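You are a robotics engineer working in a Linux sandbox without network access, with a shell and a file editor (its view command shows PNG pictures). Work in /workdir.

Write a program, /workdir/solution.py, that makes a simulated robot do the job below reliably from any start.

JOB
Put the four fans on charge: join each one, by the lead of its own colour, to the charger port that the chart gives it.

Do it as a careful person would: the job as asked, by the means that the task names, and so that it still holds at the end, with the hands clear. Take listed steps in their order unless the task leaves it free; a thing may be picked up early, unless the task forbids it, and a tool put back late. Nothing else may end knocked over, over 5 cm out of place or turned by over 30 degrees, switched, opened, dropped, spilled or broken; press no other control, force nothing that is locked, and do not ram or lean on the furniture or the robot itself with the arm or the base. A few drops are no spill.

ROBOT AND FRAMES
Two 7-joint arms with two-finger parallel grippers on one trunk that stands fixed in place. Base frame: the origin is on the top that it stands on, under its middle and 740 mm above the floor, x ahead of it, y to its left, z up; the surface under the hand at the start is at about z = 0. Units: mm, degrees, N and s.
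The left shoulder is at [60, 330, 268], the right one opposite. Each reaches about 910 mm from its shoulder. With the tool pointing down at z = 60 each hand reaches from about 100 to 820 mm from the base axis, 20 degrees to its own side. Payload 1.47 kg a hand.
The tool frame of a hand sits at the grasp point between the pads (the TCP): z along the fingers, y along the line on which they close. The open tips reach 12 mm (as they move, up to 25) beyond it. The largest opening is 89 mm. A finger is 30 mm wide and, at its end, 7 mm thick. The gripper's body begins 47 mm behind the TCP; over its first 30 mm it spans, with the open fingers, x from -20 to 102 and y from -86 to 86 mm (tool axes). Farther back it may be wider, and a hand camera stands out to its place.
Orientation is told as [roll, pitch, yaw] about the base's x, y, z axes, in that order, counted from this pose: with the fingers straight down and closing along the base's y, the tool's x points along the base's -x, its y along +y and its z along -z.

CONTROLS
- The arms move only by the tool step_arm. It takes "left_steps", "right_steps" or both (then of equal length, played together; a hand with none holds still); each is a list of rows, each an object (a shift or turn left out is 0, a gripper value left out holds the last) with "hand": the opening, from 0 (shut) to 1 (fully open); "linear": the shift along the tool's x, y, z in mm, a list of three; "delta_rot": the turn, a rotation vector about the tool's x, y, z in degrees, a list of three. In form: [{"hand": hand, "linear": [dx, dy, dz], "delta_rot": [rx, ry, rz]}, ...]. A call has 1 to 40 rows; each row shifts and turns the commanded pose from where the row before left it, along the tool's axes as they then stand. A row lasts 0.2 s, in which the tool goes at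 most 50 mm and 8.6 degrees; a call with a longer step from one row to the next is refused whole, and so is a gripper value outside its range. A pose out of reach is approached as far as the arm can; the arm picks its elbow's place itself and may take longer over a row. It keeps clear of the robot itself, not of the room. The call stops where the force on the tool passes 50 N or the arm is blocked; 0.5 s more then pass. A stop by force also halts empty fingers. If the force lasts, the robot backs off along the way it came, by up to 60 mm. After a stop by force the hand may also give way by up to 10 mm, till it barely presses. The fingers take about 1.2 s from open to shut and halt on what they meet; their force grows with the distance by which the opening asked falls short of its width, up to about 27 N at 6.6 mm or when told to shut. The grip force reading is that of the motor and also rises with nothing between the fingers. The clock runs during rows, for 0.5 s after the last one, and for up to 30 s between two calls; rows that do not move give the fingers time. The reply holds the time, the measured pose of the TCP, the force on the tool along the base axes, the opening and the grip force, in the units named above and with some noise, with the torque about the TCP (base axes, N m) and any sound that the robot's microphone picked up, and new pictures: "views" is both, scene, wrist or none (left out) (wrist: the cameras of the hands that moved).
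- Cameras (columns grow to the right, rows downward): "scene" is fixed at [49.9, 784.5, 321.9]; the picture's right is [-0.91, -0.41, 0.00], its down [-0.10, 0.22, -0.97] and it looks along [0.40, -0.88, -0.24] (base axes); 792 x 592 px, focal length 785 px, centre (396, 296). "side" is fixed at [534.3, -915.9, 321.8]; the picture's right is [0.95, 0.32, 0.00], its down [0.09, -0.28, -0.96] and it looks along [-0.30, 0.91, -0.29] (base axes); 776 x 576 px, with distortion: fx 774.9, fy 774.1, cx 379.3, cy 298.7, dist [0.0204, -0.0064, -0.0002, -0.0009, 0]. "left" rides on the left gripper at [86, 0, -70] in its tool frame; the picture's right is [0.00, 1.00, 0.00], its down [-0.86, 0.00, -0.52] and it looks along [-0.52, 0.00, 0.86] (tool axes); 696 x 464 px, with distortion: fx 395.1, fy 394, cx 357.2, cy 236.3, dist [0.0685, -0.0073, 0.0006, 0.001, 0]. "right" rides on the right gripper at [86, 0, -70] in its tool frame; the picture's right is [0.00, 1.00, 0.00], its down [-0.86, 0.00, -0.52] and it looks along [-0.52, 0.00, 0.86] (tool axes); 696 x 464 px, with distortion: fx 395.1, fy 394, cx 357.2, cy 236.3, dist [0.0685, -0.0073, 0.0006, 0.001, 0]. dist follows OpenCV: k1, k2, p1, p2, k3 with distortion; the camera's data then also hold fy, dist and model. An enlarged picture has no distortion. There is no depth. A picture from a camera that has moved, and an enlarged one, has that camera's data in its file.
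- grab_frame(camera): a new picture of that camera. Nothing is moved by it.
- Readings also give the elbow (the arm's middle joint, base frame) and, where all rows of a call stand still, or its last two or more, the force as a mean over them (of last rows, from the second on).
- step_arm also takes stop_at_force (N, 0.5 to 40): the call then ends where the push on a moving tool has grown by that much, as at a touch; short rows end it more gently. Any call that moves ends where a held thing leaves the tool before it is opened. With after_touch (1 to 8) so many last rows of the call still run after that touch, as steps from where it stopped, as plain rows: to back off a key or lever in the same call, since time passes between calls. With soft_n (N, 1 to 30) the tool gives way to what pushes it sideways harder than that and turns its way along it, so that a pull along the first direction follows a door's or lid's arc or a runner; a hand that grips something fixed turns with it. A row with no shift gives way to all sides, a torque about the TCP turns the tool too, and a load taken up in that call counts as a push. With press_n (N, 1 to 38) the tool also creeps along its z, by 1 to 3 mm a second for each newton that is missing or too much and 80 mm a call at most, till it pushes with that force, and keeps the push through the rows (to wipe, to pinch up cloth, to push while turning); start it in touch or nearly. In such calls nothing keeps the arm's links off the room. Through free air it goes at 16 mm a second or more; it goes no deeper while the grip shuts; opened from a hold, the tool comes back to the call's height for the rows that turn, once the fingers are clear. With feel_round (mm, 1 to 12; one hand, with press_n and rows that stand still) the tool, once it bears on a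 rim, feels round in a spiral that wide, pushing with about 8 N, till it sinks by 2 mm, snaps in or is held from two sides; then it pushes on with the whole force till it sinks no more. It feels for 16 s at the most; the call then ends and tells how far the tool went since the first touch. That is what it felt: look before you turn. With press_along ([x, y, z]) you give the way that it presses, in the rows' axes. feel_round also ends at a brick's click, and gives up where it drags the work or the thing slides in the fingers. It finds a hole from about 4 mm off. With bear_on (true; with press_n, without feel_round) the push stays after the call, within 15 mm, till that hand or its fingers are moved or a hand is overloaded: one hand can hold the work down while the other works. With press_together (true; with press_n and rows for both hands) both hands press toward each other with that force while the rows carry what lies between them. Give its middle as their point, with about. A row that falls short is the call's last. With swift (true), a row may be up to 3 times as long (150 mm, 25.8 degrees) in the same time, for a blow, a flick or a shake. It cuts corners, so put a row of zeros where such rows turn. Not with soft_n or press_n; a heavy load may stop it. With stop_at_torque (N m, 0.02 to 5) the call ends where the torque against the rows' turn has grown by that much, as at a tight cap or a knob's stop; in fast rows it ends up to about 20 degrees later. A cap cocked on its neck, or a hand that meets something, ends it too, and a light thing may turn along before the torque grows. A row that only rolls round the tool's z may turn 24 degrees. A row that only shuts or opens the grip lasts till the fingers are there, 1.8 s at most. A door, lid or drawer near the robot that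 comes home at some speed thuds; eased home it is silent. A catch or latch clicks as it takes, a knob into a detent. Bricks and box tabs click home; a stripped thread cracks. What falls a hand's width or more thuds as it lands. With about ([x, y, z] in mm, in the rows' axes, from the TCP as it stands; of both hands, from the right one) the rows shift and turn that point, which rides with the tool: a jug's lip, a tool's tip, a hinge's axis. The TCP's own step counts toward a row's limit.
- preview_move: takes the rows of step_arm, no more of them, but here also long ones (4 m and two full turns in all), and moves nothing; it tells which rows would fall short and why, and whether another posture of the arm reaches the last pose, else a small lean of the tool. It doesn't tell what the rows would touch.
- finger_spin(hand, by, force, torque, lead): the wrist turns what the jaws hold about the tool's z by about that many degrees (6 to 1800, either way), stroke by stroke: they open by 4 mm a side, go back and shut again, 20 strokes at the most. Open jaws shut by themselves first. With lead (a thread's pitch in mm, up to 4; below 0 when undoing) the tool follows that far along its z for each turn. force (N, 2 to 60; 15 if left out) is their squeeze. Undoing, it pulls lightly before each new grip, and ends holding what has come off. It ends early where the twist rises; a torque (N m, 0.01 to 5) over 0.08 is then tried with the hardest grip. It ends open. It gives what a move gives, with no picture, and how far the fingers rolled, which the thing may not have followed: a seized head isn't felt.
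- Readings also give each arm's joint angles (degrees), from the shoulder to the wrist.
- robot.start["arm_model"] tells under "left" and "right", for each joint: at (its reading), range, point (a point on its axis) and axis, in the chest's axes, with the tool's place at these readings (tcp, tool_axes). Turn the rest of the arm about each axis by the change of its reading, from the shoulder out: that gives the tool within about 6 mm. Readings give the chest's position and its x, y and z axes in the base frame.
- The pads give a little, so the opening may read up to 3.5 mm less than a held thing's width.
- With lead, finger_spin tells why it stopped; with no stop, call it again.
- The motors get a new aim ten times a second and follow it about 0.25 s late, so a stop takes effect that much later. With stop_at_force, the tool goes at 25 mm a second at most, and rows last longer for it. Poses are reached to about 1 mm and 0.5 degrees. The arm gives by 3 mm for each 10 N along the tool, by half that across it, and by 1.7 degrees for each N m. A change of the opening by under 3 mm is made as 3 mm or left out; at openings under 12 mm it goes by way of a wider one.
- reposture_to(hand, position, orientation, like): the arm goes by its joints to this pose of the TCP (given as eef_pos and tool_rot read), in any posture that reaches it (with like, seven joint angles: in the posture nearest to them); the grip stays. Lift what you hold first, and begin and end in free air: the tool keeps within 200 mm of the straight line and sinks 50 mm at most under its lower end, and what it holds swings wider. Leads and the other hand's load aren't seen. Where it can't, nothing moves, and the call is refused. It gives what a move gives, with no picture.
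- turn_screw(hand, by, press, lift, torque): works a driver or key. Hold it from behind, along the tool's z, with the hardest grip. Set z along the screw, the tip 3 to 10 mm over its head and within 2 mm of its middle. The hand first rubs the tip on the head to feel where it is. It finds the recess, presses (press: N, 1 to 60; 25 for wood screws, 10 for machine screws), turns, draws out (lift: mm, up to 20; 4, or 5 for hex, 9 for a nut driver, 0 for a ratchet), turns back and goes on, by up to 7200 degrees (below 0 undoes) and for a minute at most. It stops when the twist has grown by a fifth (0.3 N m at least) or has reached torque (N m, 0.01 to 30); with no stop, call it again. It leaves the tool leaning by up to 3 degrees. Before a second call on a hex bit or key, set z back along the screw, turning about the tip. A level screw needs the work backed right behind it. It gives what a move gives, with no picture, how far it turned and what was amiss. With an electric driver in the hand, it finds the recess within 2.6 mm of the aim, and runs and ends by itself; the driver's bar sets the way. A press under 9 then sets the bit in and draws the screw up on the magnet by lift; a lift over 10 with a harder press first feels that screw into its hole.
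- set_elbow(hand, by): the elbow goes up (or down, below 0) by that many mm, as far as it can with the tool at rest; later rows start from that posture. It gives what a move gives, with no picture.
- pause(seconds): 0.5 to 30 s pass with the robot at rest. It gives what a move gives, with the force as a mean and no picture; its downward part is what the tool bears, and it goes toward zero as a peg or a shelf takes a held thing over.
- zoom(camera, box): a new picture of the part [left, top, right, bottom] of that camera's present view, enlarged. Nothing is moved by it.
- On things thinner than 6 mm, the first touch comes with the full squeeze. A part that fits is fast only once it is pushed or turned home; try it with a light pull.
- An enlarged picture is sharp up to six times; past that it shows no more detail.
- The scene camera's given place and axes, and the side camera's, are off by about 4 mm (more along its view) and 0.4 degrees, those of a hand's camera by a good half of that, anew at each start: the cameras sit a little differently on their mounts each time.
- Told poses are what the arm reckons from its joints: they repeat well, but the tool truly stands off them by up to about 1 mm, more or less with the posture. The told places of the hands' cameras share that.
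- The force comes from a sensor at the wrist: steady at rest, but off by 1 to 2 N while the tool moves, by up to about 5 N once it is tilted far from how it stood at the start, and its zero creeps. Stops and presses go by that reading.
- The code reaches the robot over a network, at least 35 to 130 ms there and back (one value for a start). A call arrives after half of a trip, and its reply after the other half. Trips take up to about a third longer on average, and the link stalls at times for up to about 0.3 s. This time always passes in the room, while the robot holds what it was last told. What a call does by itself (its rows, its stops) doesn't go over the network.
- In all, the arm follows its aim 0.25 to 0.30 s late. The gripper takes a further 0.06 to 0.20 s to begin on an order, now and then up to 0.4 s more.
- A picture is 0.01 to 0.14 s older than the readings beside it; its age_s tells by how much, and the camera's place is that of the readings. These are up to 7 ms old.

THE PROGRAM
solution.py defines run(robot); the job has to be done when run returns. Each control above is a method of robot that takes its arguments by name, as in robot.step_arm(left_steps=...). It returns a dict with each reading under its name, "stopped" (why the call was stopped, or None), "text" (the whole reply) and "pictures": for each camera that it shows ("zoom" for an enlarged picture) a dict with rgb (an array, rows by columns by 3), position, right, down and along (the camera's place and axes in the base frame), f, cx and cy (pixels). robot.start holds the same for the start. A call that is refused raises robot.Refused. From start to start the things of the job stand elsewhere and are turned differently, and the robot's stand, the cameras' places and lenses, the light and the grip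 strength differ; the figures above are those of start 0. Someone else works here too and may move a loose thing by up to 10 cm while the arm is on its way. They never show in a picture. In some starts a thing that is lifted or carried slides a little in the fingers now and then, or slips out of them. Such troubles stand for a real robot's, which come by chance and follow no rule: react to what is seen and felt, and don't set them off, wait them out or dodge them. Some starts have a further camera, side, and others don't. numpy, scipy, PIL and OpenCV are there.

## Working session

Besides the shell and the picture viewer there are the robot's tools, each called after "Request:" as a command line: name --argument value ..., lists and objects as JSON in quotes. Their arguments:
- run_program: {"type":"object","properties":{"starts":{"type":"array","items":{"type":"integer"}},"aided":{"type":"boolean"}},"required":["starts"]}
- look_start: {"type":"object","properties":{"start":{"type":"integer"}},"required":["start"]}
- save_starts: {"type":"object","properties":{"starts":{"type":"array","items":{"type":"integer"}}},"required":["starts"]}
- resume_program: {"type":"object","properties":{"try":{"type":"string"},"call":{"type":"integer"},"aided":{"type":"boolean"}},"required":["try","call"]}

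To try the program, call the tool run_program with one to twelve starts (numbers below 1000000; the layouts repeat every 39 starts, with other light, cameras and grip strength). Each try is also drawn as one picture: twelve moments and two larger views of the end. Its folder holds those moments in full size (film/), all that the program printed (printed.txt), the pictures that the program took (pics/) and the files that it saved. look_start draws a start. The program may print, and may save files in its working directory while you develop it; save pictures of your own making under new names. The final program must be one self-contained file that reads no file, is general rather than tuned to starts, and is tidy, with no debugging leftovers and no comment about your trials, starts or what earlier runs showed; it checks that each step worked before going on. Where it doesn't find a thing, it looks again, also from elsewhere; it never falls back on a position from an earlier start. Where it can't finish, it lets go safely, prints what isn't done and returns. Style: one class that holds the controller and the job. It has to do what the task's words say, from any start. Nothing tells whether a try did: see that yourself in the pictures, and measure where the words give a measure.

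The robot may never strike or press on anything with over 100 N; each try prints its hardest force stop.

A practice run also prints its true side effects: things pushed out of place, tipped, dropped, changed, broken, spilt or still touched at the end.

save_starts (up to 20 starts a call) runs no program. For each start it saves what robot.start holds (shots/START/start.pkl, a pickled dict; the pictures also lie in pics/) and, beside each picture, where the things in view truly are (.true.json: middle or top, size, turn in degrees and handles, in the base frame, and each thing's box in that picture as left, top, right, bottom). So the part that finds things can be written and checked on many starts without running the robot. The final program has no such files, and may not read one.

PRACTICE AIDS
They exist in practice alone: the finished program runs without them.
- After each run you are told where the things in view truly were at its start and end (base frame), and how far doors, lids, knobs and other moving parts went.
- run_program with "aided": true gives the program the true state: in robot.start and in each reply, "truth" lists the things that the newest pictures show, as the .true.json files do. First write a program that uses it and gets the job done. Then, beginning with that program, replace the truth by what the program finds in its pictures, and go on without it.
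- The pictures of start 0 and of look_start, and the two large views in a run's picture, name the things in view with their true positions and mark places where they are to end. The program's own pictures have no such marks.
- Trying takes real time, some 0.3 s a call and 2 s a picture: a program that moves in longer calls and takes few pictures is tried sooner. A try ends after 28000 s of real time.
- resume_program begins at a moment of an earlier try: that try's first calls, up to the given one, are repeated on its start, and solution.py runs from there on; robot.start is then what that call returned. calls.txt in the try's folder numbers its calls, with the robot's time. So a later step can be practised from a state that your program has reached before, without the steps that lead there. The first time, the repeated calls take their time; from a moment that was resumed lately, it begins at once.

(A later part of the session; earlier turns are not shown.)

Request:
run_program --starts '[0,1,2,3,6,8,16,21,23,11]' --aided true

```text
start 0: the program ran to its end; ended at 679 s after 497 calls; force stops 0; side effects: none; picture: runs/016_start0/film.png
truly, at the start (base frame, mm): pink charging lead middle [272.0, 248.0, 2.0]; large pink plug middle [161.0, 266.0, 5.0], turned -117.0 degrees; small pink plug middle [140.0, 223.0, 5.0], turned -117.0 degrees; teal charging lead middle [300.0, 158.0, 2.0]; large teal plug middle [219.0, 134.0, 5.0], turned -124.0 degrees; small teal plug middle [193.0, 94.0, 5.0], turned -124.0 degrees; yellow charging lead middle [344.0, -215.0, 18.0]; large yellow plug middle [217.0, -244.0, 5.0], turned -64.0 degrees; small yellow plug middle [239.0, -287.0, 5.0], turned -64.0 degrees; blue charging lead middle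 [473.0, -387.0, 2.0]; large blue plug middle [342.0, -408.0, 5.0], turned -71.0 degrees; small blue plug middle [359.0, -453.0, 5.0], turned -71.0 degrees; blue hand fan middle [442.0, -209.0, 31.0], turned -90.0 degrees; yellow hand fan middle [442.0, -103.0, 31.0], turned -90.0 degrees; pink hand fan middle [442.0, 109.0, 31.0], turned -90.0 degrees; teal hand fan middle [442.0, 3.0, 31.0], turned -90.0 degrees
truly, at the end (base frame, mm): pink charging lead middle [328.0, 98.0, 64.0]; large pink plug middle [272.0, 4.0, 45.0], turned -91.0 degrees; small pink plug middle [431.0, 110.0, 59.0], turned -89.0 degrees; teal charging lead middle [351.0, 93.0, 55.0]; large teal plug middle [272.0, 40.0, 45.0], turned -90.0 degrees; small teal plug middle [431.0, 4.0, 58.0], turned -89.0 degrees; yellow charging lead middle [358.0, -46.0, 58.0]; large yellow plug middle [272.0, -139.0, 45.0], turned 89.0 degrees; small yellow plug middle [430.0, -103.0, 59.0], turned -89.0 degrees; blue charging lead middle [336.0, -134.0, 54.0]; large blue plug middle [272.0, -68.0, 45.0], turned 89.0 degrees; small blue plug middle [431.0, -210.0, 58.0], turned -91.0 degrees
All four fans are on charge.
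[]

start 1: the program ran to its end; ended at 1009 s after 678 calls; force stops 0; side effects: none; picture: runs/016_start1/film.png
truly, at the start (base frame, mm): pink charging lead middle [457.0, 465.0, 2.0]; large pink plug middle [326.0, 483.0, 5.0], turned -87.0 degrees; small pink plug middle [329.0, 435.0, 5.0], turned -87.0 degrees; teal charging lead middle [298.0, 284.0, 2.0]; large teal plug middle [173.0, 249.0, 5.0], turned -71.0 degrees; small teal plug middle [190.0, 205.0, 5.0], turned -71.0 degrees; yellow charging lead middle [301.0, -274.0, 2.0]; large yellow plug middle [184.0, -212.0, 5.0], turned -108.0 degrees; small yellow plug middle [171.0, -258.0, 5.0], turned -108.0 degrees; blue charging lead middle [302.0, -363.0, 2.0]; large blue plug middle [170.0, -346.0, 5.0], turned -87.0 degrees; small blue plug middle [174.0, -394.0, 5.0], turned -87.0 degrees; pink hand fan middle [442.0, 209.0, 31.0], turned -90.0 degrees; teal hand fan middle [442.0, 103.0, 31.0], turned -90.0 degrees; blue hand fan middle [442.0, -109.0, 31.0], turned -90.0 degrees; yellow hand fan middle [442.0, -3.0, 31.0], turned -90.0 degrees
truly, at the end (base frame, mm): pink charging lead middle [323.0, 204.0, 63.0]; large pink plug middle [272.0, 104.0, 45.0], turned -89.0 degrees; small pink plug middle [431.0, 209.0, 58.0], turned -89.0 degrees; teal charging lead middle [351.0, 140.0, 52.0]; large teal plug middle [272.0, 140.0, 45.0], turned 91.0 degrees; small teal plug middle [431.0, 103.0, 58.0], turned -88.0 degrees; yellow charging lead middle [351.0, 3.0, 48.0]; large yellow plug middle [272.0, -40.0, 45.0], turned 89.0 degrees; small yellow plug middle [432.0, -4.0, 58.0], turned -90.0 degrees; blue charging lead middle [308.0, -41.0, 62.0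]; large blue plug middle [271.0, 32.0, 45.0], turned 90.0 degrees; small blue plug middle [431.0, -110.0, 58.0], turned -91.0 degrees
All four fans are on charge.
[('bl', ['no hand can take it where it lies']), ('bs', ['it slipped out of the fingers'])]

start 2: the program ran to its end; ended at 1101 s after 715 calls; force stops 0; side effects: none; picture: runs/016_start2/film.png
truly, at the start (base frame, mm): pink charging lead middle [281.0, 445.0, 2.0]; large pink plug middle [152.0, 417.0, 5.0], turned -67.0 degrees; small pink plug middle [171.0, 373.0, 5.0], turned -67.0 degrees; teal charging lead middle [267.0, 325.0, 2.0]; large teal plug middle [146.0, 270.0, 5.0], turned -55.0 degrees; small teal plug middle [175.0, 231.0, 5.0], turned -55.0 degrees; yellow charging lead middle [239.0, -70.0, 14.0]; large yellow plug middle [123.0, -127.0, 5.0], turned -54.0 degrees; small yellow plug middle [152.0, -165.0, 5.0], turned -54.0 degrees; blue charging lead middle [492.0, -275.0, 2.0]; large blue plug middle [364.0, -237.0, 5.0], turned -96.0 degrees; small blue plug middle [361.0, -285.0, 5.0], turned -96.0 degrees; pink hand fan middle [442.0, 209.0, 31.0], turned -90.0 degrees; teal hand fan middle [442.0, 103.0, 31.0], turned -90.0 degrees; blue hand fan middle [442.0, -109.0, 31.0], turned -90.0 degrees; yellow hand fan middle [442.0, -3.0, 31.0], turned -90.0 degrees
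truly, at the end (base frame, mm): pink charging lead middle [309.0, 405.0, 12.0]; large pink plug middle [189.0, 368.0, 9.0], turned -76.0 degrees; small pink plug middle [195.0, 391.0, 5.0], turned -120.0 degrees; teal charging lead middle [352.0, 137.0, 53.0]; large teal plug middle [273.0, 140.0, 45.0], turned 90.0 degrees; small teal plug middle [431.0, 104.0, 59.0], turned -89.0 degrees; yellow charging lead middle [346.0, -29.0, 54.0]; large yellow plug middle [273.0, -40.0, 45.0], turned -90.0 degrees; small yellow plug middle [432.0, -4.0, 58.0], turned -91.0 degrees; blue charging lead middle [354.0, -107.0, 30.0]; large blue plug middle [350.0, -245.0, 5.0], turned 19.0 degrees; small blue plug middle [432.0, -110.0, 58.0], turned -91.0 degrees; blue hand fan middle [441.0, -110.0, 31.0], turned -91.0 degrees; yellow hand fan middle [441.0, -4.0, 31.0], turned -90.0 degrees; teal hand fan middle [441.0, 103.0, 31.0], turned -90.0 degrees; port chart middle [668.0, 72.0, 133.0], turned -90.0 degrees
TIMEOUT [('pl', False, ['it was not found', 'it was not found', 'it was not found']), ('ps', False, ['it did not snap in', 'it did not lie whe', 'it did not lie whe']), ('bl', False, [])]

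start 3: the program ran to its end; ended at 1103 s after 770 calls; force stops 0; side effects: none; picture: runs/016_start3/film.png
truly, at the start (base frame, mm): pink charging lead middle [349.0, 504.0, 2.0]; large pink plug middle [217.0, 487.0, 5.0], turned -72.0 degrees; small pink plug middle [233.0, 441.0, 5.0], turned -72.0 degrees; teal charging lead middle [343.0, 351.0, 2.0]; large teal plug middle [211.0, 335.0, 5.0], turned -73.0 degrees; small teal plug middle [227.0, 290.0, 5.0], turned -73.0 degrees; yellow charging lead middle [499.0, -245.0, 2.0]; large yellow plug middle [366.0, -239.0, 5.0], turned -82.0 degrees; small yellow plug middle [374.0, -287.0, 5.0], turned -82.0 degrees; blue charging lead middle [260.0, -259.0, 2.0]; large blue plug middle [146.0, -191.0, 5.0], turned -111.0 degrees; small blue plug middle [131.0, -236.0, 5.0], turned -111.0 degrees; blue hand fan middle [442.0, -109.0, 31.0], turned -90.0 degrees; yellow hand fan middle [442.0, -3.0, 31.0], turned -90.0 degrees; pink hand fan middle [442.0, 209.0, 31.0], turned -90.0 degrees; teal hand fan middle [442.0, 103.0, 31.0], turned -90.0 degrees
truly, at the end (base frame, mm): pink charging lead middle [360.0, 148.0, 72.0]; large pink plug middle [273.0, 104.0, 45.0], turned -91.0 degrees; small pink plug middle [430.0, 210.0, 59.0], turned 90.0 degrees; teal charging lead middle [342.0, 48.0, 59.0]; large teal plug middle [272.0, 140.0, 46.0], turned 90.0 degrees; small teal plug middle [432.0, 103.0, 59.0], turned 89.0 degrees; yellow charging lead middle [304.0, -14.0, 71.0]; large yellow plug middle [273.0, -40.0, 45.0], turned 89.0 degrees; small yellow plug middle [432.0, -4.0, 58.0], turned -94.0 degrees; blue charging lead middle [353.0, -43.0, 62.0]; large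 blue plug middle [272.0, 32.0, 45.0], turned -91.0 degrees; small blue plug middle [431.0, -109.0, 58.0], turned -91.0 degrees; pink hand fan middle [440.0, 209.0, 31.0], turned -90.0 degrees
TIMEOUT [('yl', True, ['it did not snap in', 'it did not snap in', 'it came out again'])]

start 6: the program ran to its end; ended at 1104 s after 678 calls; force stops 0; side effects: none; picture: runs/016_start6/film.png
truly, at the start (base frame, mm): pink charging lead middle [301.0, 536.0, 2.0]; large pink plug middle [178.0, 486.0, 5.0], turned -57.0 degrees; small pink plug middle [205.0, 446.0, 5.0], turned -57.0 degrees; teal charging lead middle [384.0, 307.0, 2.0]; large teal plug middle [255.0, 340.0, 5.0], turned -94.0 degrees; small teal plug middle [253.0, 292.0, 5.0], turned -94.0 degrees; yellow charging lead middle [304.0, -313.0, 3.0]; large yellow plug middle [192.0, -241.0, 5.0], turned -108.0 degrees; small yellow plug middle [176.0, -287.0, 5.0], turned -110.0 degrees; blue charging lead middle [304.0, -320.0, 3.0]; large blue plug middle [178.0, -346.0, 5.0], turned -78.0 degrees; small blue plug middle [190.0, -389.0, 5.0], turned -73.0 degrees; blue hand fan middle [442.0, -109.0, 31.0], turned -90.0 degrees; yellow hand fan middle [442.0, -3.0, 31.0], turned -90.0 degrees; pink hand fan middle [442.0, 209.0, 31.0], turned -90.0 degrees; teal hand fan middle [442.0, 103.0, 31.0], turned -90.0 degrees
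truly, at the end (base frame, mm): pink charging lead middle [301.0, 536.0, 2.0]; large pink plug middle [178.0, 486.0, 5.0], turned -57.0 degrees; small pink plug middle [205.0, 446.0, 5.0], turned -57.0 degrees; teal charging lead middle [338.0, 67.0, 66.0]; large teal plug middle [272.0, 141.0, 45.0], turned 90.0 degrees; small teal plug middle [432.0, 103.0, 59.0], turned 89.0 degrees; yellow charging lead middle [344.0, -31.0, 45.0]; large yellow plug middle [272.0, -40.0, 45.0], turned 89.0 degrees; small yellow plug middle [431.0, -3.0, 59.0], turned 90.0 degrees; blue charging lead middle [302.0, -51.0, 35.0]; large blue plug middle [272.0, 32.0, 45.0], turned -91.0 degrees; small blue plug middle [367.0, -242.0, 5.0], turned 31.0 degrees; pink hand fan middle [442.0, 209.0, 31.0], turned -90.0 degrees; teal hand fan middle [441.0, 103.0, 31.0], turned -90.0 degrees
TIMEOUT [('pl', False, []), ('ps', False, []), ('bs', False, ['something lay in t', 'something lay in t', 'something lay in t'])]

start 8: the program ran to its end; ended at 1101 s after 777 calls; force stops 9, the hardest at 78 N; side effects: cr yellow fan tipped; cr blue fan tipped; picture: runs/016_start8/film.png
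truly, at the start (base frame, mm): pink charging lead middle [291.0, 273.0, 2.0]; large pink plug middle [187.0, 355.0, 5.0], turned -118.0 degrees; small pink plug middle [166.0, 312.0, 5.0], turned -118.0 degrees; teal charging lead middle [378.0, 128.0, 19.0]; large teal plug middle [268.0, 193.0, 5.0], turned -106.0 degrees; small teal plug middle [256.0, 146.0, 5.0], turned -106.0 degrees; yellow charging lead middle [282.0, -258.0, 2.0]; large yellow plug middle [162.0, -209.0, 5.0], turned -63.0 degrees; small yellow plug middle [185.0, -251.0, 5.0], turned -63.0 degrees; blue charging lead middle [454.0, -374.0, 2.0]; large blue plug middle [326.0, -409.0, 5.0], turned -64.0 degrees; small blue plug middle [348.0, -452.0, 5.0], turned -64.0 degrees; pink hand fan middle [442.0, 109.0, 31.0], turned -90.0 degrees; teal hand fan middle [442.0, 3.0, 31.0], turned -90.0 degrees; blue hand fan middle [442.0, -209.0, 31.0], turned -90.0 degrees; yellow hand fan middle [442.0, -103.0, 31.0], turned -90.0 degrees
truly, at the end (base frame, mm): pink charging lead middle [376.0, 14.0, 66.0]; large pink plug middle [272.0, 4.0, 45.0], turned 89.0 degrees; small pink plug middle [430.0, 109.0, 59.0], turned -90.0 degrees; teal charging lead middle [331.0, -1.0, 60.0]; large teal plug middle [272.0, 40.0, 45.0], turned 90.0 degrees; small teal plug middle [432.0, 3.0, 58.0], turned -88.0 degrees; yellow charging lead middle [347.0, -309.0, 41.0]; large yellow plug middle [273.0, -145.0, 47.0], turned -91.0 degrees; small yellow plug middle [348.0, -329.0, 7.0], turned -125.0 degrees; blue charging lead middle [400.0, -495.0, 13.0]; large blue plug middle [322.0, -384.0, 5.0], turned -18.0 degrees; small blue plug middle [522.0, -455.0, 6.0], turned -120.0 degrees; yellow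 hand fan middle [421.0, -307.0, 18.0], turned 78.0 degrees; blue hand fan middle [357.0, -526.0, 18.0], turned 63.0 degrees; teal hand fan middle [441.0, 4.0, 31.0], turned -89.0 degrees
TIMEOUT [('bl', False, []), ('bs', False, ['it did not snap in', 'it did not lie whe', 'it could not be ta'])]

start 16: the program ran to its end; ended at 1105 s after 684 calls; force stops 0; side effects: cr pink lead is still touched; picture: runs/016_start16/film.png
truly, at the start (base frame, mm): pink charging lead middle [327.0, 310.0, 2.0]; large pink plug middle [224.0, 393.0, 5.0], turned -118.0 degrees; small pink plug middle [202.0, 350.0, 5.0], turned -118.0 degrees; teal charging lead middle [275.0, 216.0, 2.0]; large teal plug middle [171.0, 282.0, 5.0], turned -128.0 degrees; small teal plug middle [143.0, 244.0, 5.0], turned -128.0 degrees; yellow charging lead middle [92.0, -207.0, 2.0]; large yellow plug middle [-38.0, -182.0, 5.0], turned -55.0 degrees; small yellow plug middle [-9.0, -221.0, 5.0], turned -55.0 degrees; blue charging lead middle [347.0, -484.0, 2.0]; large blue plug middle [236.0, -410.0, 5.0], turned -113.0 degrees; small blue plug middle [219.0, -455.0, 5.0], turned -113.0 degrees; port chart middle [515.0, -28.0, 133.0], turned -91.0 degrees; pink hand fan middle [292.0, 109.0, 31.0], turned -90.0 degrees; teal hand fan middle [292.0, 3.0, 31.0], turned -90.0 degrees; blue hand fan middle [292.0, -209.0, 31.0], turned -90.0 degrees
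truly, at the end (base frame, mm): pink charging lead middle [264.0, 204.0, 39.0]; large pink plug middle [253.0, 348.0, 24.0], turned -173.0 degrees; small pink plug middle [281.0, 110.0, 58.0], turned -89.0 degrees; teal charging lead middle [175.0, -15.0, 74.0]; large teal plug middle [123.0, 40.0, 45.0], turned 90.0 degrees; small teal plug middle [282.0, 4.0, 58.0], turned -89.0 degrees; yellow charging lead middle [119.0, -135.0, 35.0]; large yellow plug middle [122.0, -140.0, 45.0], turned 89.0 degrees; small yellow plug middle [-11.0, -219.0, 5.0], turned -37.0 degrees; blue charging lead middle [347.0, -484.0, 2.0]; large blue plug middle [236.0, -410.0, 5.0], turned -113.0 degrees; small blue plug middle [219.0, -455.0, 5.0], turned -113.0 degrees; pink hand fan middle [291.0, 110.0, 31.0], turned -89.0 degrees; teal hand fan middle [291.0, 4.0, 31.0], turned -89.0 degrees; yellow hand fan middle [292.0, -103.0, 31.0], turned -90.0 degrees; blue hand fan middle [292.0, -209.0, 31.0], turned -90.0 degrees
TIMEOUT [('pl', False, ['no hand can take i', 'no hand can take i']), ('yl', True, ['it was not found', 'it came out again']), ('ys', False, ['it was not found', 'it was not found', 'it was not found']), ('bl', False, []), ('bs', False, [])]

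start 21: the program ran to its end; ended at 1109 s after 707 calls; force stops 0; side effects: cr pink lead c is still touched; picture: runs/016_start21/film.png
truly, at the start (base frame, mm): pink charging lead middle [194.0, 424.0, 2.0]; large pink plug middle [66.0, 460.0, 5.0], turned -96.0 degrees; small pink plug middle [63.0, 413.0, 5.0], turned -96.0 degrees; teal charging lead middle [251.0, 284.0, 2.0]; large teal plug middle [153.0, 288.0, 5.0], turned -125.0 degrees; small teal plug middle [126.0, 248.0, 5.0], turned -125.0 degrees; yellow charging lead middle [158.0, -159.0, 3.0]; large yellow plug middle [36.0, -146.0, 5.0], turned -84.0 degrees; small yellow plug middle [42.0, -194.0, 5.0], turned -84.0 degrees; blue charging lead middle [250.0, -226.0, 2.0]; large blue plug middle [121.0, -198.0, 5.0], turned -92.0 degrees; small blue plug middle [121.0, -246.0, 5.0], turned -92.0 degrees; blue hand fan middle [342.0, -109.0, 31.0], turned -90.0 degrees; yellow hand fan middle [342.0, -3.0, 31.0], turned -90.0 degrees; pink hand fan middle [342.0, 209.0, 31.0], turned -90.0 degrees; teal hand fan middle [342.0, 103.0, 31.0], turned -90.0 degrees
truly, at the end (base frame, mm): pink charging lead middle [178.0, 224.0, 35.0]; large pink plug middle [171.0, 104.0, 45.0], turned -89.0 degrees; small pink plug middle [249.0, 389.0, 26.0], turned 170.0 degrees; teal charging lead middle [282.0, 167.0, 59.0]; large teal plug middle [172.0, 140.0, 45.0], turned -90.0 degrees; small teal plug middle [331.0, 103.0, 58.0], turned 91.0 degrees; yellow charging lead middle [257.0, -72.0, 47.0]; large yellow plug middle [172.0, -40.0, 45.0], turned -90.0 degrees; small yellow plug middle [332.0, -4.0, 58.0], turned -90.0 degrees; blue charging lead middle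 [251.0, -37.0, 41.0]; large blue plug middle [172.0, 32.0, 45.0], turned 89.0 degrees; small blue plug middle [331.0, -109.0, 58.0], turned -91.0 degrees; pink hand fan middle [342.0, 209.0, 31.0], turned -90.0 degrees; teal hand fan middle [340.0, 103.0, 31.0], turned -90.0 degrees; yellow hand fan middle [341.0, -4.0, 31.0], turned -91.0 degrees
TIMEOUT [('pl', True, ['no hand can take i', 'its socket could n', 'it came out again']), ('ps', False, ['no hand can take i', 'its socket could n', 'its socket could n']), ('tl', True, ['no hand can take i', 'it came out again']), ('bs', True, ['no hand can take i', 'it came out again'])]

start 23: the program ran to its end; ended at 1101 s after 712 calls; force stops 0; side effects: none; picture: runs/016_start23/film.png
truly, at the start (base frame, mm): pink charging lead middle [267.0, 438.0, 2.0]; large pink plug middle [134.0, 445.0, 5.0], turned -83.0 degrees; small pink plug middle [141.0, 398.0, 5.0], turned -83.0 degrees; teal charging lead middle [511.0, 402.0, 8.0]; large teal plug middle [398.0, 459.0, 5.0], turned -111.0 degrees; small teal plug middle [382.0, 414.0, 5.0], turned -111.0 degrees; yellow charging lead middle [244.0, -114.0, 2.0]; large yellow plug middle [108.0, -114.0, 5.0], turned -53.0 degrees; small yellow plug middle [139.0, -151.0, 5.0], turned -53.0 degrees; blue charging lead middle [407.0, -127.0, 2.0]; large blue plug middle [277.0, -86.0, 5.0], turned -81.0 degrees; small blue plug middle [285.0, -133.0, 5.0], turned -81.0 degrees; blue hand fan middle [442.0, -9.0, 31.0], turned -90.0 degrees; yellow hand fan middle [442.0, 97.0, 31.0], turned -90.0 degrees; port chart middle [666.0, 152.0, 133.0], turned -91.0 degrees; teal hand fan middle [442.0, 203.0, 31.0], turned -90.0 degrees
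truly, at the end (base frame, mm): pink charging lead middle [311.0, 334.0, 35.0]; large pink plug middle [189.0, 422.0, 5.0], turned 88.0 degrees; small pink plug middle [431.0, 309.0, 58.0], turned -87.0 degrees; teal charging lead middle [390.0, 238.0, 47.0]; large teal plug middle [270.0, 243.0, 47.0], turned 89.0 degrees; small teal plug middle [431.0, 202.0, 58.0], turned -88.0 degrees; yellow charging lead middle [351.0, 43.0, 52.0]; large yellow plug middle [272.0, 60.0, 45.0], turned 90.0 degrees; small yellow plug middle [432.0, 96.0, 58.0], turned -90.0 degrees; blue charging lead middle [138.0, 71.0, 13.0]; large blue plug middle [-74.0, 136.0, 4.0], turned -79.0 degrees; small blue plug middle [321.0, 49.0, 6.0], turned 152.0 degrees; teal hand fan middle [440.0, 203.0, 31.0], turned -90.0 degrees; yellow hand fan middle [441.0, 96.0, 31.0], turned -90.0 degrees; pink hand fan middle [440.0, 309.0, 31.0], turned -90.0 degrees; blue hand fan middle [442.0, -9.0, 31.0], turned -90.0 degrees
TIMEOUT [('pl', False, ['no hand can take i', 'it did not snap in', 'no hand can take i']), ('tl', True, ['no hand can take i', 'it came out again']), ('bl', False, []), ('bs', False, ['no hand can take i'])]

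start 11: the program ran to its end; ended at 853 s after 645 calls; force stops 0; side effects: none; picture: runs/016_start11/film.png
truly, at the start (base frame, mm): pink charging lead middle [258.0, 247.0, 2.0]; large pink plug middle [141.0, 272.0, 5.0], turned -111.0 degrees; small pink plug middle [124.0, 227.0, 5.0], turned -111.0 degrees; teal charging lead middle [341.0, 186.0, 2.0]; large teal plug middle [230.0, 169.0, 5.0], turned -100.0 degrees; small teal plug middle [223.0, 122.0, 5.0], turned -100.0 degrees; yellow charging lead middle [310.0, -282.0, 2.0]; large yellow plug middle [200.0, -201.0, 5.0], turned -103.0 degrees; small yellow plug middle [191.0, -248.0, 5.0], turned -103.0 degrees; blue charging lead middle [325.0, -515.0, 2.0]; large blue plug middle [227.0, -426.0, 5.0], turned -122.0 degrees; small blue plug middle [203.0, -467.0, 5.0], turned -122.0 degrees; pink hand fan middle [442.0, 109.0, 31.0], turned -90.0 degrees; blue hand fan middle [442.0, -209.0, 31.0], turned -90.0 degrees; teal hand fan middle [442.0, 3.0, 31.0], turned -90.0 degrees; yellow hand fan middle [442.0, -103.0, 31.0], turned -90.0 degrees
truly, at the end (base frame, mm): pink charging lead middle [339.0, 117.0, 56.0]; large pink plug middle [272.0, 4.0, 46.0], turned -91.0 degrees; small pink plug middle [430.0, 110.0, 59.0], turned -90.0 degrees; teal charging lead middle [366.0, 97.0, 58.0]; large teal plug middle [272.0, 41.0, 46.0], turned -90.0 degrees; small teal plug middle [431.0, 3.0, 58.0], turned -90.0 degrees; yellow charging lead middle [340.0, -56.0, 56.0]; large yellow plug middle [272.0, -140.0, 45.0], turned -91.0 degrees; small yellow plug middle [430.0, -104.0, 59.0], turned 90.0 degrees; blue charging lead middle [297.0, -127.0, 61.0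]; large blue plug middle [272.0, -68.0, 45.0], turned 90.0 degrees; small blue plug middle [430.0, -209.0, 59.0], turned 90.0 degrees
All four fans are on charge.
[('yl', ['no hand can take it where it lies'])]
```

```bash
cd /workdir; ls; ls tries 2>/dev/null | tail -30; wc -l src/*.py solution.py; cat lg.sh
```

```text
build.sh
cl.py
dv.py
e1.py
e2.py
e3.py
exp.sh
exp1.py
fake.py
fx.py
keep.pkl
kin.py
lg.sh
lib.py
lv.py
m1.py
m10.py
m11.py
m12.py
m13.py
m14.py
m15.py
m16.py
m17.py
m18.py
m19.py
m2.py
m20.py
m3.py
m4.py
m5.py
m6.py
m7.py
m8.py
m9.py
ms.py
p1.py
p2.py
p3.py
p4.py
p5.py
p6.py
pics
runs
sh.py
sheet.py
shots
solution.py
src
src_v1
src_v2
start0
t1.py
t2.py
t3.py
tl.py
v
   222 src/a_head.py
   328 src/b2_things.py
   163 src/b_see.py
   409 src/c_move.py
   518 src/d_job.py
  1640 solution.py
  3280 total
#!/bin/sh
# usage: lg.sh run_start [extra-grep-v]
grep -v "^      pic\|^      at\|^mount\|^survey\|^chart\|   seen\|   plan\|stopped in row .* the force on the tool changed${2:+\|$2}" runs/$1/log.txt | sed 's/np.float64//g;s/np.float32//g;s/array//g;s/  */ /g' | cut -c1-190 | uniq
```

```bash
cd /workdir; cat src/a_head.py src/b_see.py
```

```text
"""Puts four hand fans on charge, each by the lead of its colour, at the port that the chart names.

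The hand cameras find the fans, the charger, the chart and the plugs. A plug is pinched by its
sides with the hand aslant, turned nose down, measured in the fingers against its socket and
pushed home until it snaps. Lengths are in mm, forces in N; angles are in radians unless named
otherwise.
"""
from contextlib import suppress
from itertools import compress, islice
from types import SimpleNamespace as Record

import cv2
import numpy as np
from scipy.ndimage import gaussian_filter1d
from scipy.optimize import least_squares
from scipy.sparse.csgraph import dijkstra
from scipy.spatial import ConvexHull, cKDTree
from scipy.spatial.transform import Rotation

HANDS = ("left", "right")
SIDE = {"left": 1, "right": -1}
UP = np.array([0.0, 0.0, 1.0])
FINGERS_DOWN = np.diag([-1.0, 1.0, -1.0])

# For each colour: its range of hue (degrees), its least saturation, and the weights of red, green
# and blue that make it stand out from the bench and from grey things.
COLOURS = {"pink": Record(hue=(310, 365), saturation=0.17, weights=(1.0, -1.0, 0.0)),
           "teal": Record(hue=(176, 192), saturation=0.33, weights=(-1.0, 0.0, 1.0)),
           "yellow": Record(hue=(34, 68), saturation=0.33, weights=(0.5, 0.5, -1.0)),
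           "blue": Record(hue=(207, 235), saturation=0.28, weights=(0.0, -1.0, 1.0))}

# A plug's frame lies in the middle of its body's front face: x towards the nose, and z upwards as
# it lay on the bench, flat or on its side. "slot" is the breadth and length of its socket.
PLUGS = {"large": Record(width=17.0, nose=9.0, slot=(5.6, 13.3)),
         "small": Record(width=13.0, nose=6.5, slot=(5.0, 10.9))}
BODY_LENGTH, BODY_THICKNESS, BODY_ROUNDING, BOOT_LENGTH, CORD_THICKNESS = 28.0, 9.0, 2.0, 10.0, 3.5
PORT_COUNT, PORT_PITCH, CHARGER_TOP = 6, 36.0, 30.0
CHARGER_HALF, PORT_OFFSET = (36.0, 120.0), 10.0
FAN_TOP, FAN_HEAD_OFFSET, FAN_HEAD_RADIUS, HANDLE_LENGTH, HANDLE_HALF_WIDTH = 42.2, 56.0, 46.0, 65.0, 17.5
# The chart leans back; its rows are counted up from its foot, their icons left of its middle.
CHART_LEAN, CHART_HALF_WIDTH, CHART_LENGTH = np.radians(31.0), 211.0, 310.0
CHART_ROWS, ICON_OFFSET, DIGIT_HEIGHT = (51.5, 110.5, 170.0, 229.0), 166.0, 34.0
DIGITS = {1: "...### ###### ###### ..#### ..#### ..#### ..#### ..#### ..#### ..####",
          2: ".####. ###### ##..## ##..## ...### ..###. ..##.. .##... ###### ######",
          3: ".####. ###### ##..## ....## ..###. ..#### ....## ##..## ###### .####.",
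          4: "..###. ..###. .####. .####. .#.##. ##.##. ###### ###### ...##. ...##.",
          5: "###### ###### ##.... #####. ###### ....## ....## ##..## ###### .####.",
          6: ".####. ###### ##..## ##.... #####. ###### ##..## ##..## ###### .####."}

FULL_OPENING = 88.8
FINGER_HALF_WIDTH, FINGER_TIP = 15.0, 25.0
# The edges of the open finger at +y that its hand's camera sees against the background.
FINGER_EDGES = np.array([[(-14.1, 44.64, -10), (-14.1, 44.64, 8)], [(-11, 44.64, 11.02), (12, 44.64, 11.02)],
                         [(15, 47.5, 11.31), (15, 51.5, 11.31)], [(15, 52.57, 10), (15, 52.57, -1)],
                         [(12, 55.67, -8), (12, 55.67, -22)]])
# How far the fingers slant down to a lying plug, and how high the hand hovers over its work.
SEATING_TILTS, CARRYING_TILTS = np.radians([27.0, 32.0, 38.0, 45.0]), np.radians([60.0, 90.0, 35.0, 20.0])
PICK_HOVER, SOCKET_HOVER = 70.0, 110.0
# How far a plug may be taken from the socket of its other end, with its lead still slack.
SLACK_REACH = 330.0
# The robot refuses to take a hand nearer than this to the axis of an arm's column.
COLUMN_KEEP_OUT = 84.0
# Where a slot is felt for, along the direction that the camera measures worst.
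PROBES = (0.0, 1.2, -1.2, 2.4, -2.4, 3.6, -3.6)
PROBING_FORCE, SEATING_FORCE = 7.0, 30.0
MOST_ATTEMPTS = 9
EASY_POSTURE = np.radians([60.0, 0.0, -40.0, 125.0, 0.0, 80.0])


# ---------------------------------------------------------------------------------------------
# Geometry

def unit(vector):
    vector = np.asarray(vector, float)
    return vector / np.linalg.norm(vector, axis=-1, keepdims=True)


def level(angle):
    """The level unit vector at this angle from the base's x."""
    return np.array([np.cos(angle), np.sin(angle), 0.0])


def frame(x, z):
    """The axes (as columns) with this x and with z as near as can be to the given one."""
    x = unit(x)
    y = unit(np.cross(z, x))
    return np.stack([x, y, np.cross(x, y)], 1)


def upright(heading):
    return frame(level(heading), UP)


def heading_of(vector):
    return np.arctan2(vector[1], vector[0])


def turn(vector):
    return Rotation.from_rotvec(vector).as_matrix()


def turn_between(first, second):
    """The rotation vector, in the first frame's axes, that takes it to the second."""
    return Rotation.from_matrix(first.T @ second).as_rotvec()


def compose(outer, inner):
    """The pose inner, given in the frame of the pose outer, in the frame that outer is given in."""
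    return changed(inner, place=outer.place + outer.axes @ inner.place, axes=outer.axes @ inner.axes)


def inverted(pose):
    return Record(place=-pose.place @ pose.axes, axes=pose.axes.T)


def changed(record, **fields):
    return Record(**{**vars(record), **fields})


def prism(middle, half, axes=None, rounding=0.0):
    """An obstacle: a box whose outline in x and y is grown by the rounding."""
    return np.concatenate([middle, half, [rounding], (np.eye(3) if axes is None else axes).ravel()])


def distance_to(prisms, points):
    """The signed distance from each point to the nearest prism."""
    nearest = np.full(points.shape[:-1], np.inf)
    for solid in prisms:
        gap = np.abs((points - solid[:3]) @ solid[7:].reshape(3, 3)) - solid[3:6]
        flat = (np.hypot(np.maximum(gap[..., 0], 0), np.maximum(gap[..., 1], 0))
                + np.minimum(np.maximum(gap[..., 0], gap[..., 1]), 0) - solid[6])
        nearest = np.minimum(nearest, np.hypot(np.maximum(flat, 0), np.maximum(gap[..., 2], 0))
                             + np.minimum(np.maximum(flat, gap[..., 2]), 0))
    return nearest


# ---------------------------------------------------------------------------------------------
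# The arm

def arm_chain(model, chest, chest_axes):
    """The joints of one arm in the base frame."""
    axes = unit(np.array(model["axis"]) @ chest_axes)
    cross = np.array([np.cross(np.eye(3), axis) for axis in axes])
    tool = np.array(model["tool_axes"]) @ chest_axes
    low, high = np.radians(model["range"]).T
    return Record(zero=np.radians(model["at"]), low=low, high=high, axes=axes, cross=cross,
                  points=np.array(model["point"]) @ chest_axes + chest,
                  tcp=np.array(model["tcp"]) @ chest_axes + chest, tool=frame(tool[0], tool[2]))


def forward(chain, joints):
    """The TCP, the tool's axes, the joints' places and their axes, for any number of postures."""
    change = joints - chain.zero
    spin = np.broadcast_to(np.eye(3), joints.shape[:-1] + (3, 3))
    shift = np.zeros(joints.shape[:-1] + (3,))
    points, axes = [], []
    for i, cross in enumerate(chain.cross):
        points.append(spin @ chain.points[i] + shift)
        axes.append(spin @ chain.axes[i])
        angle = change[..., i, None, None]
        spin = spin @ (np.eye(3) + np.sin(angle) * cross + (1 - np.cos(angle)) * (cross @ cross))
        shift = points[-1] - spin @ chain.points[i]
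    return spin @ chain.tcp + shift, spin @ chain.tool, np.stack(points, -2), np.stack(axes, -2)


def inverse(chain, joints, position, tool=None, rounds=25):
    """Moves each posture to the pose (to the position alone without tool); tells which arrived.

    The last joint is left free to pass its range.
    """
    for remaining in range(rounds, -1, -1):
        tcp, now, points, axes = forward(chain, joints)
        error = (position - tcp) / 300
        jacobian = np.cross(axes, tcp[:, None] - points) / 300
        if tool is not None:
            twist = Rotation.from_matrix(tool @ now.swapaxes(1, 2)).as_rotvec()
            error, jacobian = np.hstack([error, twist]), np.concatenate([jacobian, axes], 2)
        arrived = np.linalg.norm(error, axis=1) < 1e-3
        if arrived.all() or not remaining:
            return joints, arrived
        damped = jacobian.swapaxes(1, 2) @ jacobian + 1e-3 * np.eye(error.shape[1])
        step = (jacobian @ np.linalg.solve(damped, error[..., None]))[..., 0]
        joints = joints + step * np.minimum(1, 0.5 / (np.abs(step).max(1, keepdims=True) + 1e-9))
        joints[:, :6] = np.clip(joints[:, :6], chain.low[:6], chain.high[:6])


def joint_margin(chain, joints):
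    return np.minimum(joints - chain.low, chain.high - joints).min(-1)


def hand_spheres(opening):
    """Spheres (x, y, z, radius in the tool's frame) that cover the hand, with a margin."""
    half = opening / 2
    paired = [(x, half + 3.5, z, 3.5) for x in (-11.5, 0, 11.5) for z in (21.5, 8, -6)]
    paired += [(0, half + 7, 11, 7), (0, half + 8, -4, 9), (0, half + 17, -22, 14),
               (0, half / 2 + 35, -40, 14), (6, 24, -62, 30), (4, 22, -95, 35), (1, 14, -130, 41),
               (-43, 9, -89, 19), (-43, 9, -109, 19)]
    single = [(93, 0, -81, 22), (72, 0, -97, 11), (52, 0, -110, 11),
              (0, 0, -170, 48), (0, 0, -210, 52), (0, 0, -250, 56)]
    return np.array(paired + [(x, -y, z, r) for x, y, z, r in paired] + single, float)


def arm_spheres(points):
    """The middles and radii of spheres that cover the forearm and the elbow."""
    elbow, wrist = points[..., 3, None, :], points[..., 5, None, :]
    share = np.array([0.0, 0.25, 0.5, 0.75, 1.0])[:, None]
    return wrist + share * (elbow - wrist), np.array([72.0, 68.0, 62.0, 75.0, 100.0])


def robot_solids(chains):
    """The robot's fixed parts: the mast between the arms and their columns."""
    lean = np.radians(15.0)
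    pole = np.array([-np.sin(lean), 0, np.cos(lean)])
    solids = [prism([0, 0, 21], [0, 0, 21], rounding=56), prism([0, 0, 65], [0, 0, 25], rounding=48),
              prism([-18, 0, 99], [96, 30, 12]),
              prism(np.array([-3, 0, 110]) + 400 * pole, [0, 0, 400], frame(np.cross([0, 1, 0], pole), pole), 24)]
    for chain in chains:
        x, y, z = chain.points[0]
        solids += [prism([x, y, 6], [0, 0, 6], rounding=64), prism([x - 65, y, 35], [30, 25, 25]),
                   prism([x, y, z / 2], [0, 0, z / 2], rounding=48),
                   prism([x, y, z - 5], [0, 0, 55], rounding=62)]
    return solids


# ---------------------------------------------------------------------------------------------
# Pictures

def as_view(picture):
    """A picture with its camera, as the robot tells it."""
    axes = frame(picture["right"], picture["along"])
    return Record(rgb=picture["rgb"].astype(np.float32) / 255, axes=axes,
                  place=np.array(picture["position"], float),
                  focal=np.array([picture["f"], picture.get("fy", picture["f"])]),
                  centre=np.array([picture["cx"], picture["cy"]]),
                  dist=np.array(picture.get("dist", np.zeros(5)), float))


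def project(view, points):
    local = (points - view.place) @ view.axes
    depth = np.maximum(local[..., 2], 1.0)
    x, y = np.clip(local[..., 0] / depth, -1.8, 1.8), np.clip(local[..., 1] / depth, -1.8, 1.8)
    k1, k2, p1, p2, k3 = view.dist
    square = x * x + y * y
    gain = 1 + square * (k1 + square * (k2 + square * k3))
    bent = np.stack([x * gain + 2 * p1 * x * y + p2 * (square + 2 * x * x),
                     y * gain + p1 * (square + 2 * y * y) + 2 * p2 * x * y], -1)
    return bent * view.focal + view.centre


def in_picture(view, pixels, border=0.0):
    size = np.array(view.rgb.shape[1::-1]) - 1
    return ((pixels >= border) & (pixels <= size - border)).all(-1)


def pixel_size(view, point):
    """How many mm a pixel covers at the point."""
    return max((point - view.place) @ view.axes[:, 2], 1.0) / view.focal[0]


def sample(image, pixels):
    """The image's values at a grid of pixels; zero outside."""
    pixels = pixels.astype(np.float32)
    return cv2.remap(image, pixels[..., 0], pixels[..., 1], cv2.INTER_LINEAR)


def grid(half, step):
    """The x of a grid's columns and the y of its rows, each as a grid."""
    return np.meshgrid(*(np.arange(-round(h / step), round(h / step) + 1) * step for h in half))


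def rectify(view, middle, axes, half, step):
    """The view laid flat on a plane, and its points: columns run along the axes' x, rows along y."""
    xs, ys = grid(half, step)
    points = middle + xs[..., None] * axes[:, 0] + ys[..., None] * axes[:, 1]
    blur = max(0.5 * step / pixel_size(view, middle), 0.6)
    return sample(cv2.GaussianBlur(view.rgb, (0, 0), blur), project(view, points)), points


def at_height(view, point, height):
    """Where the line of sight through the point has this height."""
    return view.place + (point - view.place) * (height - view.place[2]) / (point[..., 2:] - view.place[2])


def white_balance(images):
    """The gains that make the bright, nearly grey parts of the images grey."""
    pixels = np.concatenate([image.reshape(-1, 3) for image in images])
    top = pixels.max(1)
    grey = pixels[(top > 0.4) & (top < 0.97) & (pixels.min(1) > 0.8 * top)]
    return np.median(grey[:, 1:2] / grey, axis=0) if len(grey) > 500 else np.ones(3, np.float32)


def tint(rgb, colour):
    """How far each pixel leans to the colour; it is linear, so blurred edges keep their place."""
    return rgb @ np.float32(COLOURS[colour].weights)


def colour_mask(rgb, colour):
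    hue, saturation, value = cv2.split(cv2.cvtColor(rgb, cv2.COLOR_RGB2HSV))
    low, high = COLOURS[colour].hue
    return ((hue - low) % 360 < high - low) & (saturation > COLOURS[colour].saturation) & (value > 0.15)


def white_mask(rgb):
    top = rgb.max(-1)
    grey = (rgb.min(-1) > 0.8 * top) & (top > 0.25)
    return grey & (top > 0.6 * np.percentile(top[grey], 90)) if grey.any() else grey


def disc(radius):
    size = 2 * int(round(radius)) + 1
    return cv2.getStructuringElement(cv2.MORPH_ELLIPSE, (size, size))


def match_shape(mask, points, covers, reach, margin, headings):
    """The best place and heading of a flat shape on a rectified mask, and a score of at most 1.

    covers(x, y) tells the shape's footprint, which lies within the reach; around it, a band as
    wide as the margin has to be bare.
    """
    step = np.linalg.norm(points[0, 1] - points[0, 0])
    xs, ys = grid((reach + margin,) * 2, step)
    best = Record(score=-np.inf)
    for heading in headings:
        cos, sin = np.cos(heading), np.sin(heading)
        inside = covers(xs * cos + ys * sin, ys * cos - xs * sin)
        band = cv2.dilate(inside.astype(np.uint8), disc(margin / step)).astype(bool) & ~inside
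        weights = (inside / inside.sum() - band / band.sum()).astype(np.float32)
        scores = cv2.filter2D(mask.astype(np.float32), -1, weights, borderType=cv2.BORDER_CONSTANT)
        at = np.unravel_index(scores.argmax(), scores.shape)
        if scores[at] > best.score:
            best = Record(score=float(scores[at]), place=points[at], heading=heading)
    return best


def edge_offsets(signal, pixels, normals, reach):
    """How far along its normal from each pixel the signal falls most steeply, and how steeply."""
    steps = np.arange(-np.ceil(reach) - 2, np.ceil(reach) + 2.1, 0.5)
    profiles = sample(signal, pixels[:, None] + steps[:, None] * normals[:, None])
    fall = -gaussian_filter1d(profiles, 2.0, axis=1, order=1, mode="nearest")
    at = fall[:, 4:-4].argmax(1) + 4
    before, peak, after = (fall[np.arange(len(at)), at + i] for i in (-1, 0, 1))
    bend = np.minimum(before - 2 * peak + after, -1e-9)
    return steps[at] + 0.5 * np.clip(0.5 * (before - after) / bend, -0.5, 0.5), peak


def fit_outline(view, signal, outline, place, axes, spread, reaches):
    """Moves a rigid model until its outline lies where the signal falls, and tells its new pose.

    outline(eye) gives points of the outline as seen from the eye, each with a second point just
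    beside it that has the model to its right; all in the model's frame. spread is how far the
    model may be off (three shifts, three turns) and the reaches (mm) narrow the search in turn.
    "support" is the share of the outline that has found an edge.
    """
    def pixels_of(local, change):
        return project(view, place + (change[:3] + local @ turn(change[3:]).T) @ axes.T)

    signal = cv2.GaussianBlur(signal, (0, 0), 0.7)
    spread, change = np.array(spread, float), np.zeros(6)
    for reach in reaches:
        local, beside = outline(((view.place - place) @ axes - change[:3]) @ turn(change[3:]))
        size = pixel_size(view, place + local.mean(0) @ axes.T)
        pixels = pixels_of(local, change)
        normals = unit(pixels_of(beside, change) - pixels) @ [[0, -1], [1, 0]]
        offsets, strength = edge_offsets(signal, pixels, normals, max(reach / size, 1.5))
        seen = in_picture(view, pixels, 3) & (strength > max(0.2 * np.percentile(strength, 75), 0.002))
        targets, slack = pixels + offsets[:, None] * normals, max(reach / size / 4, 0.4)

        def errors(scaled):
            misses = ((pixels_of(local, scaled * spread) - targets) * normals).sum(1) / slack
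            return np.concatenate([seen * np.sign(misses) * np.sqrt(np.log1p(misses ** 2)), scaled])

        solved = least_squares(errors, change / spread, method="lm")
        change = solved.x * spread
    support = (seen & (np.abs(solved.fun[:-6]) < 1.2)).mean()
    return Record(place=place + axes @ change[:3], axes=axes @ turn(change[3:]), support=support)


def along_segments(starts, ends, spacing):
    """Points along the segments, and for each a point a little farther on."""
    points, beside = [], []
    for start, end in zip(starts, ends):
        count = max(int(np.linalg.norm(end - start) / spacing), 1)
        points.append(start + (np.arange(count)[:, None] + 0.5) / count * (end - start))
        beside.append(points[-1] + 0.2 * unit(end - start))
    return np.vstack(points), np.vstack(beside)
```

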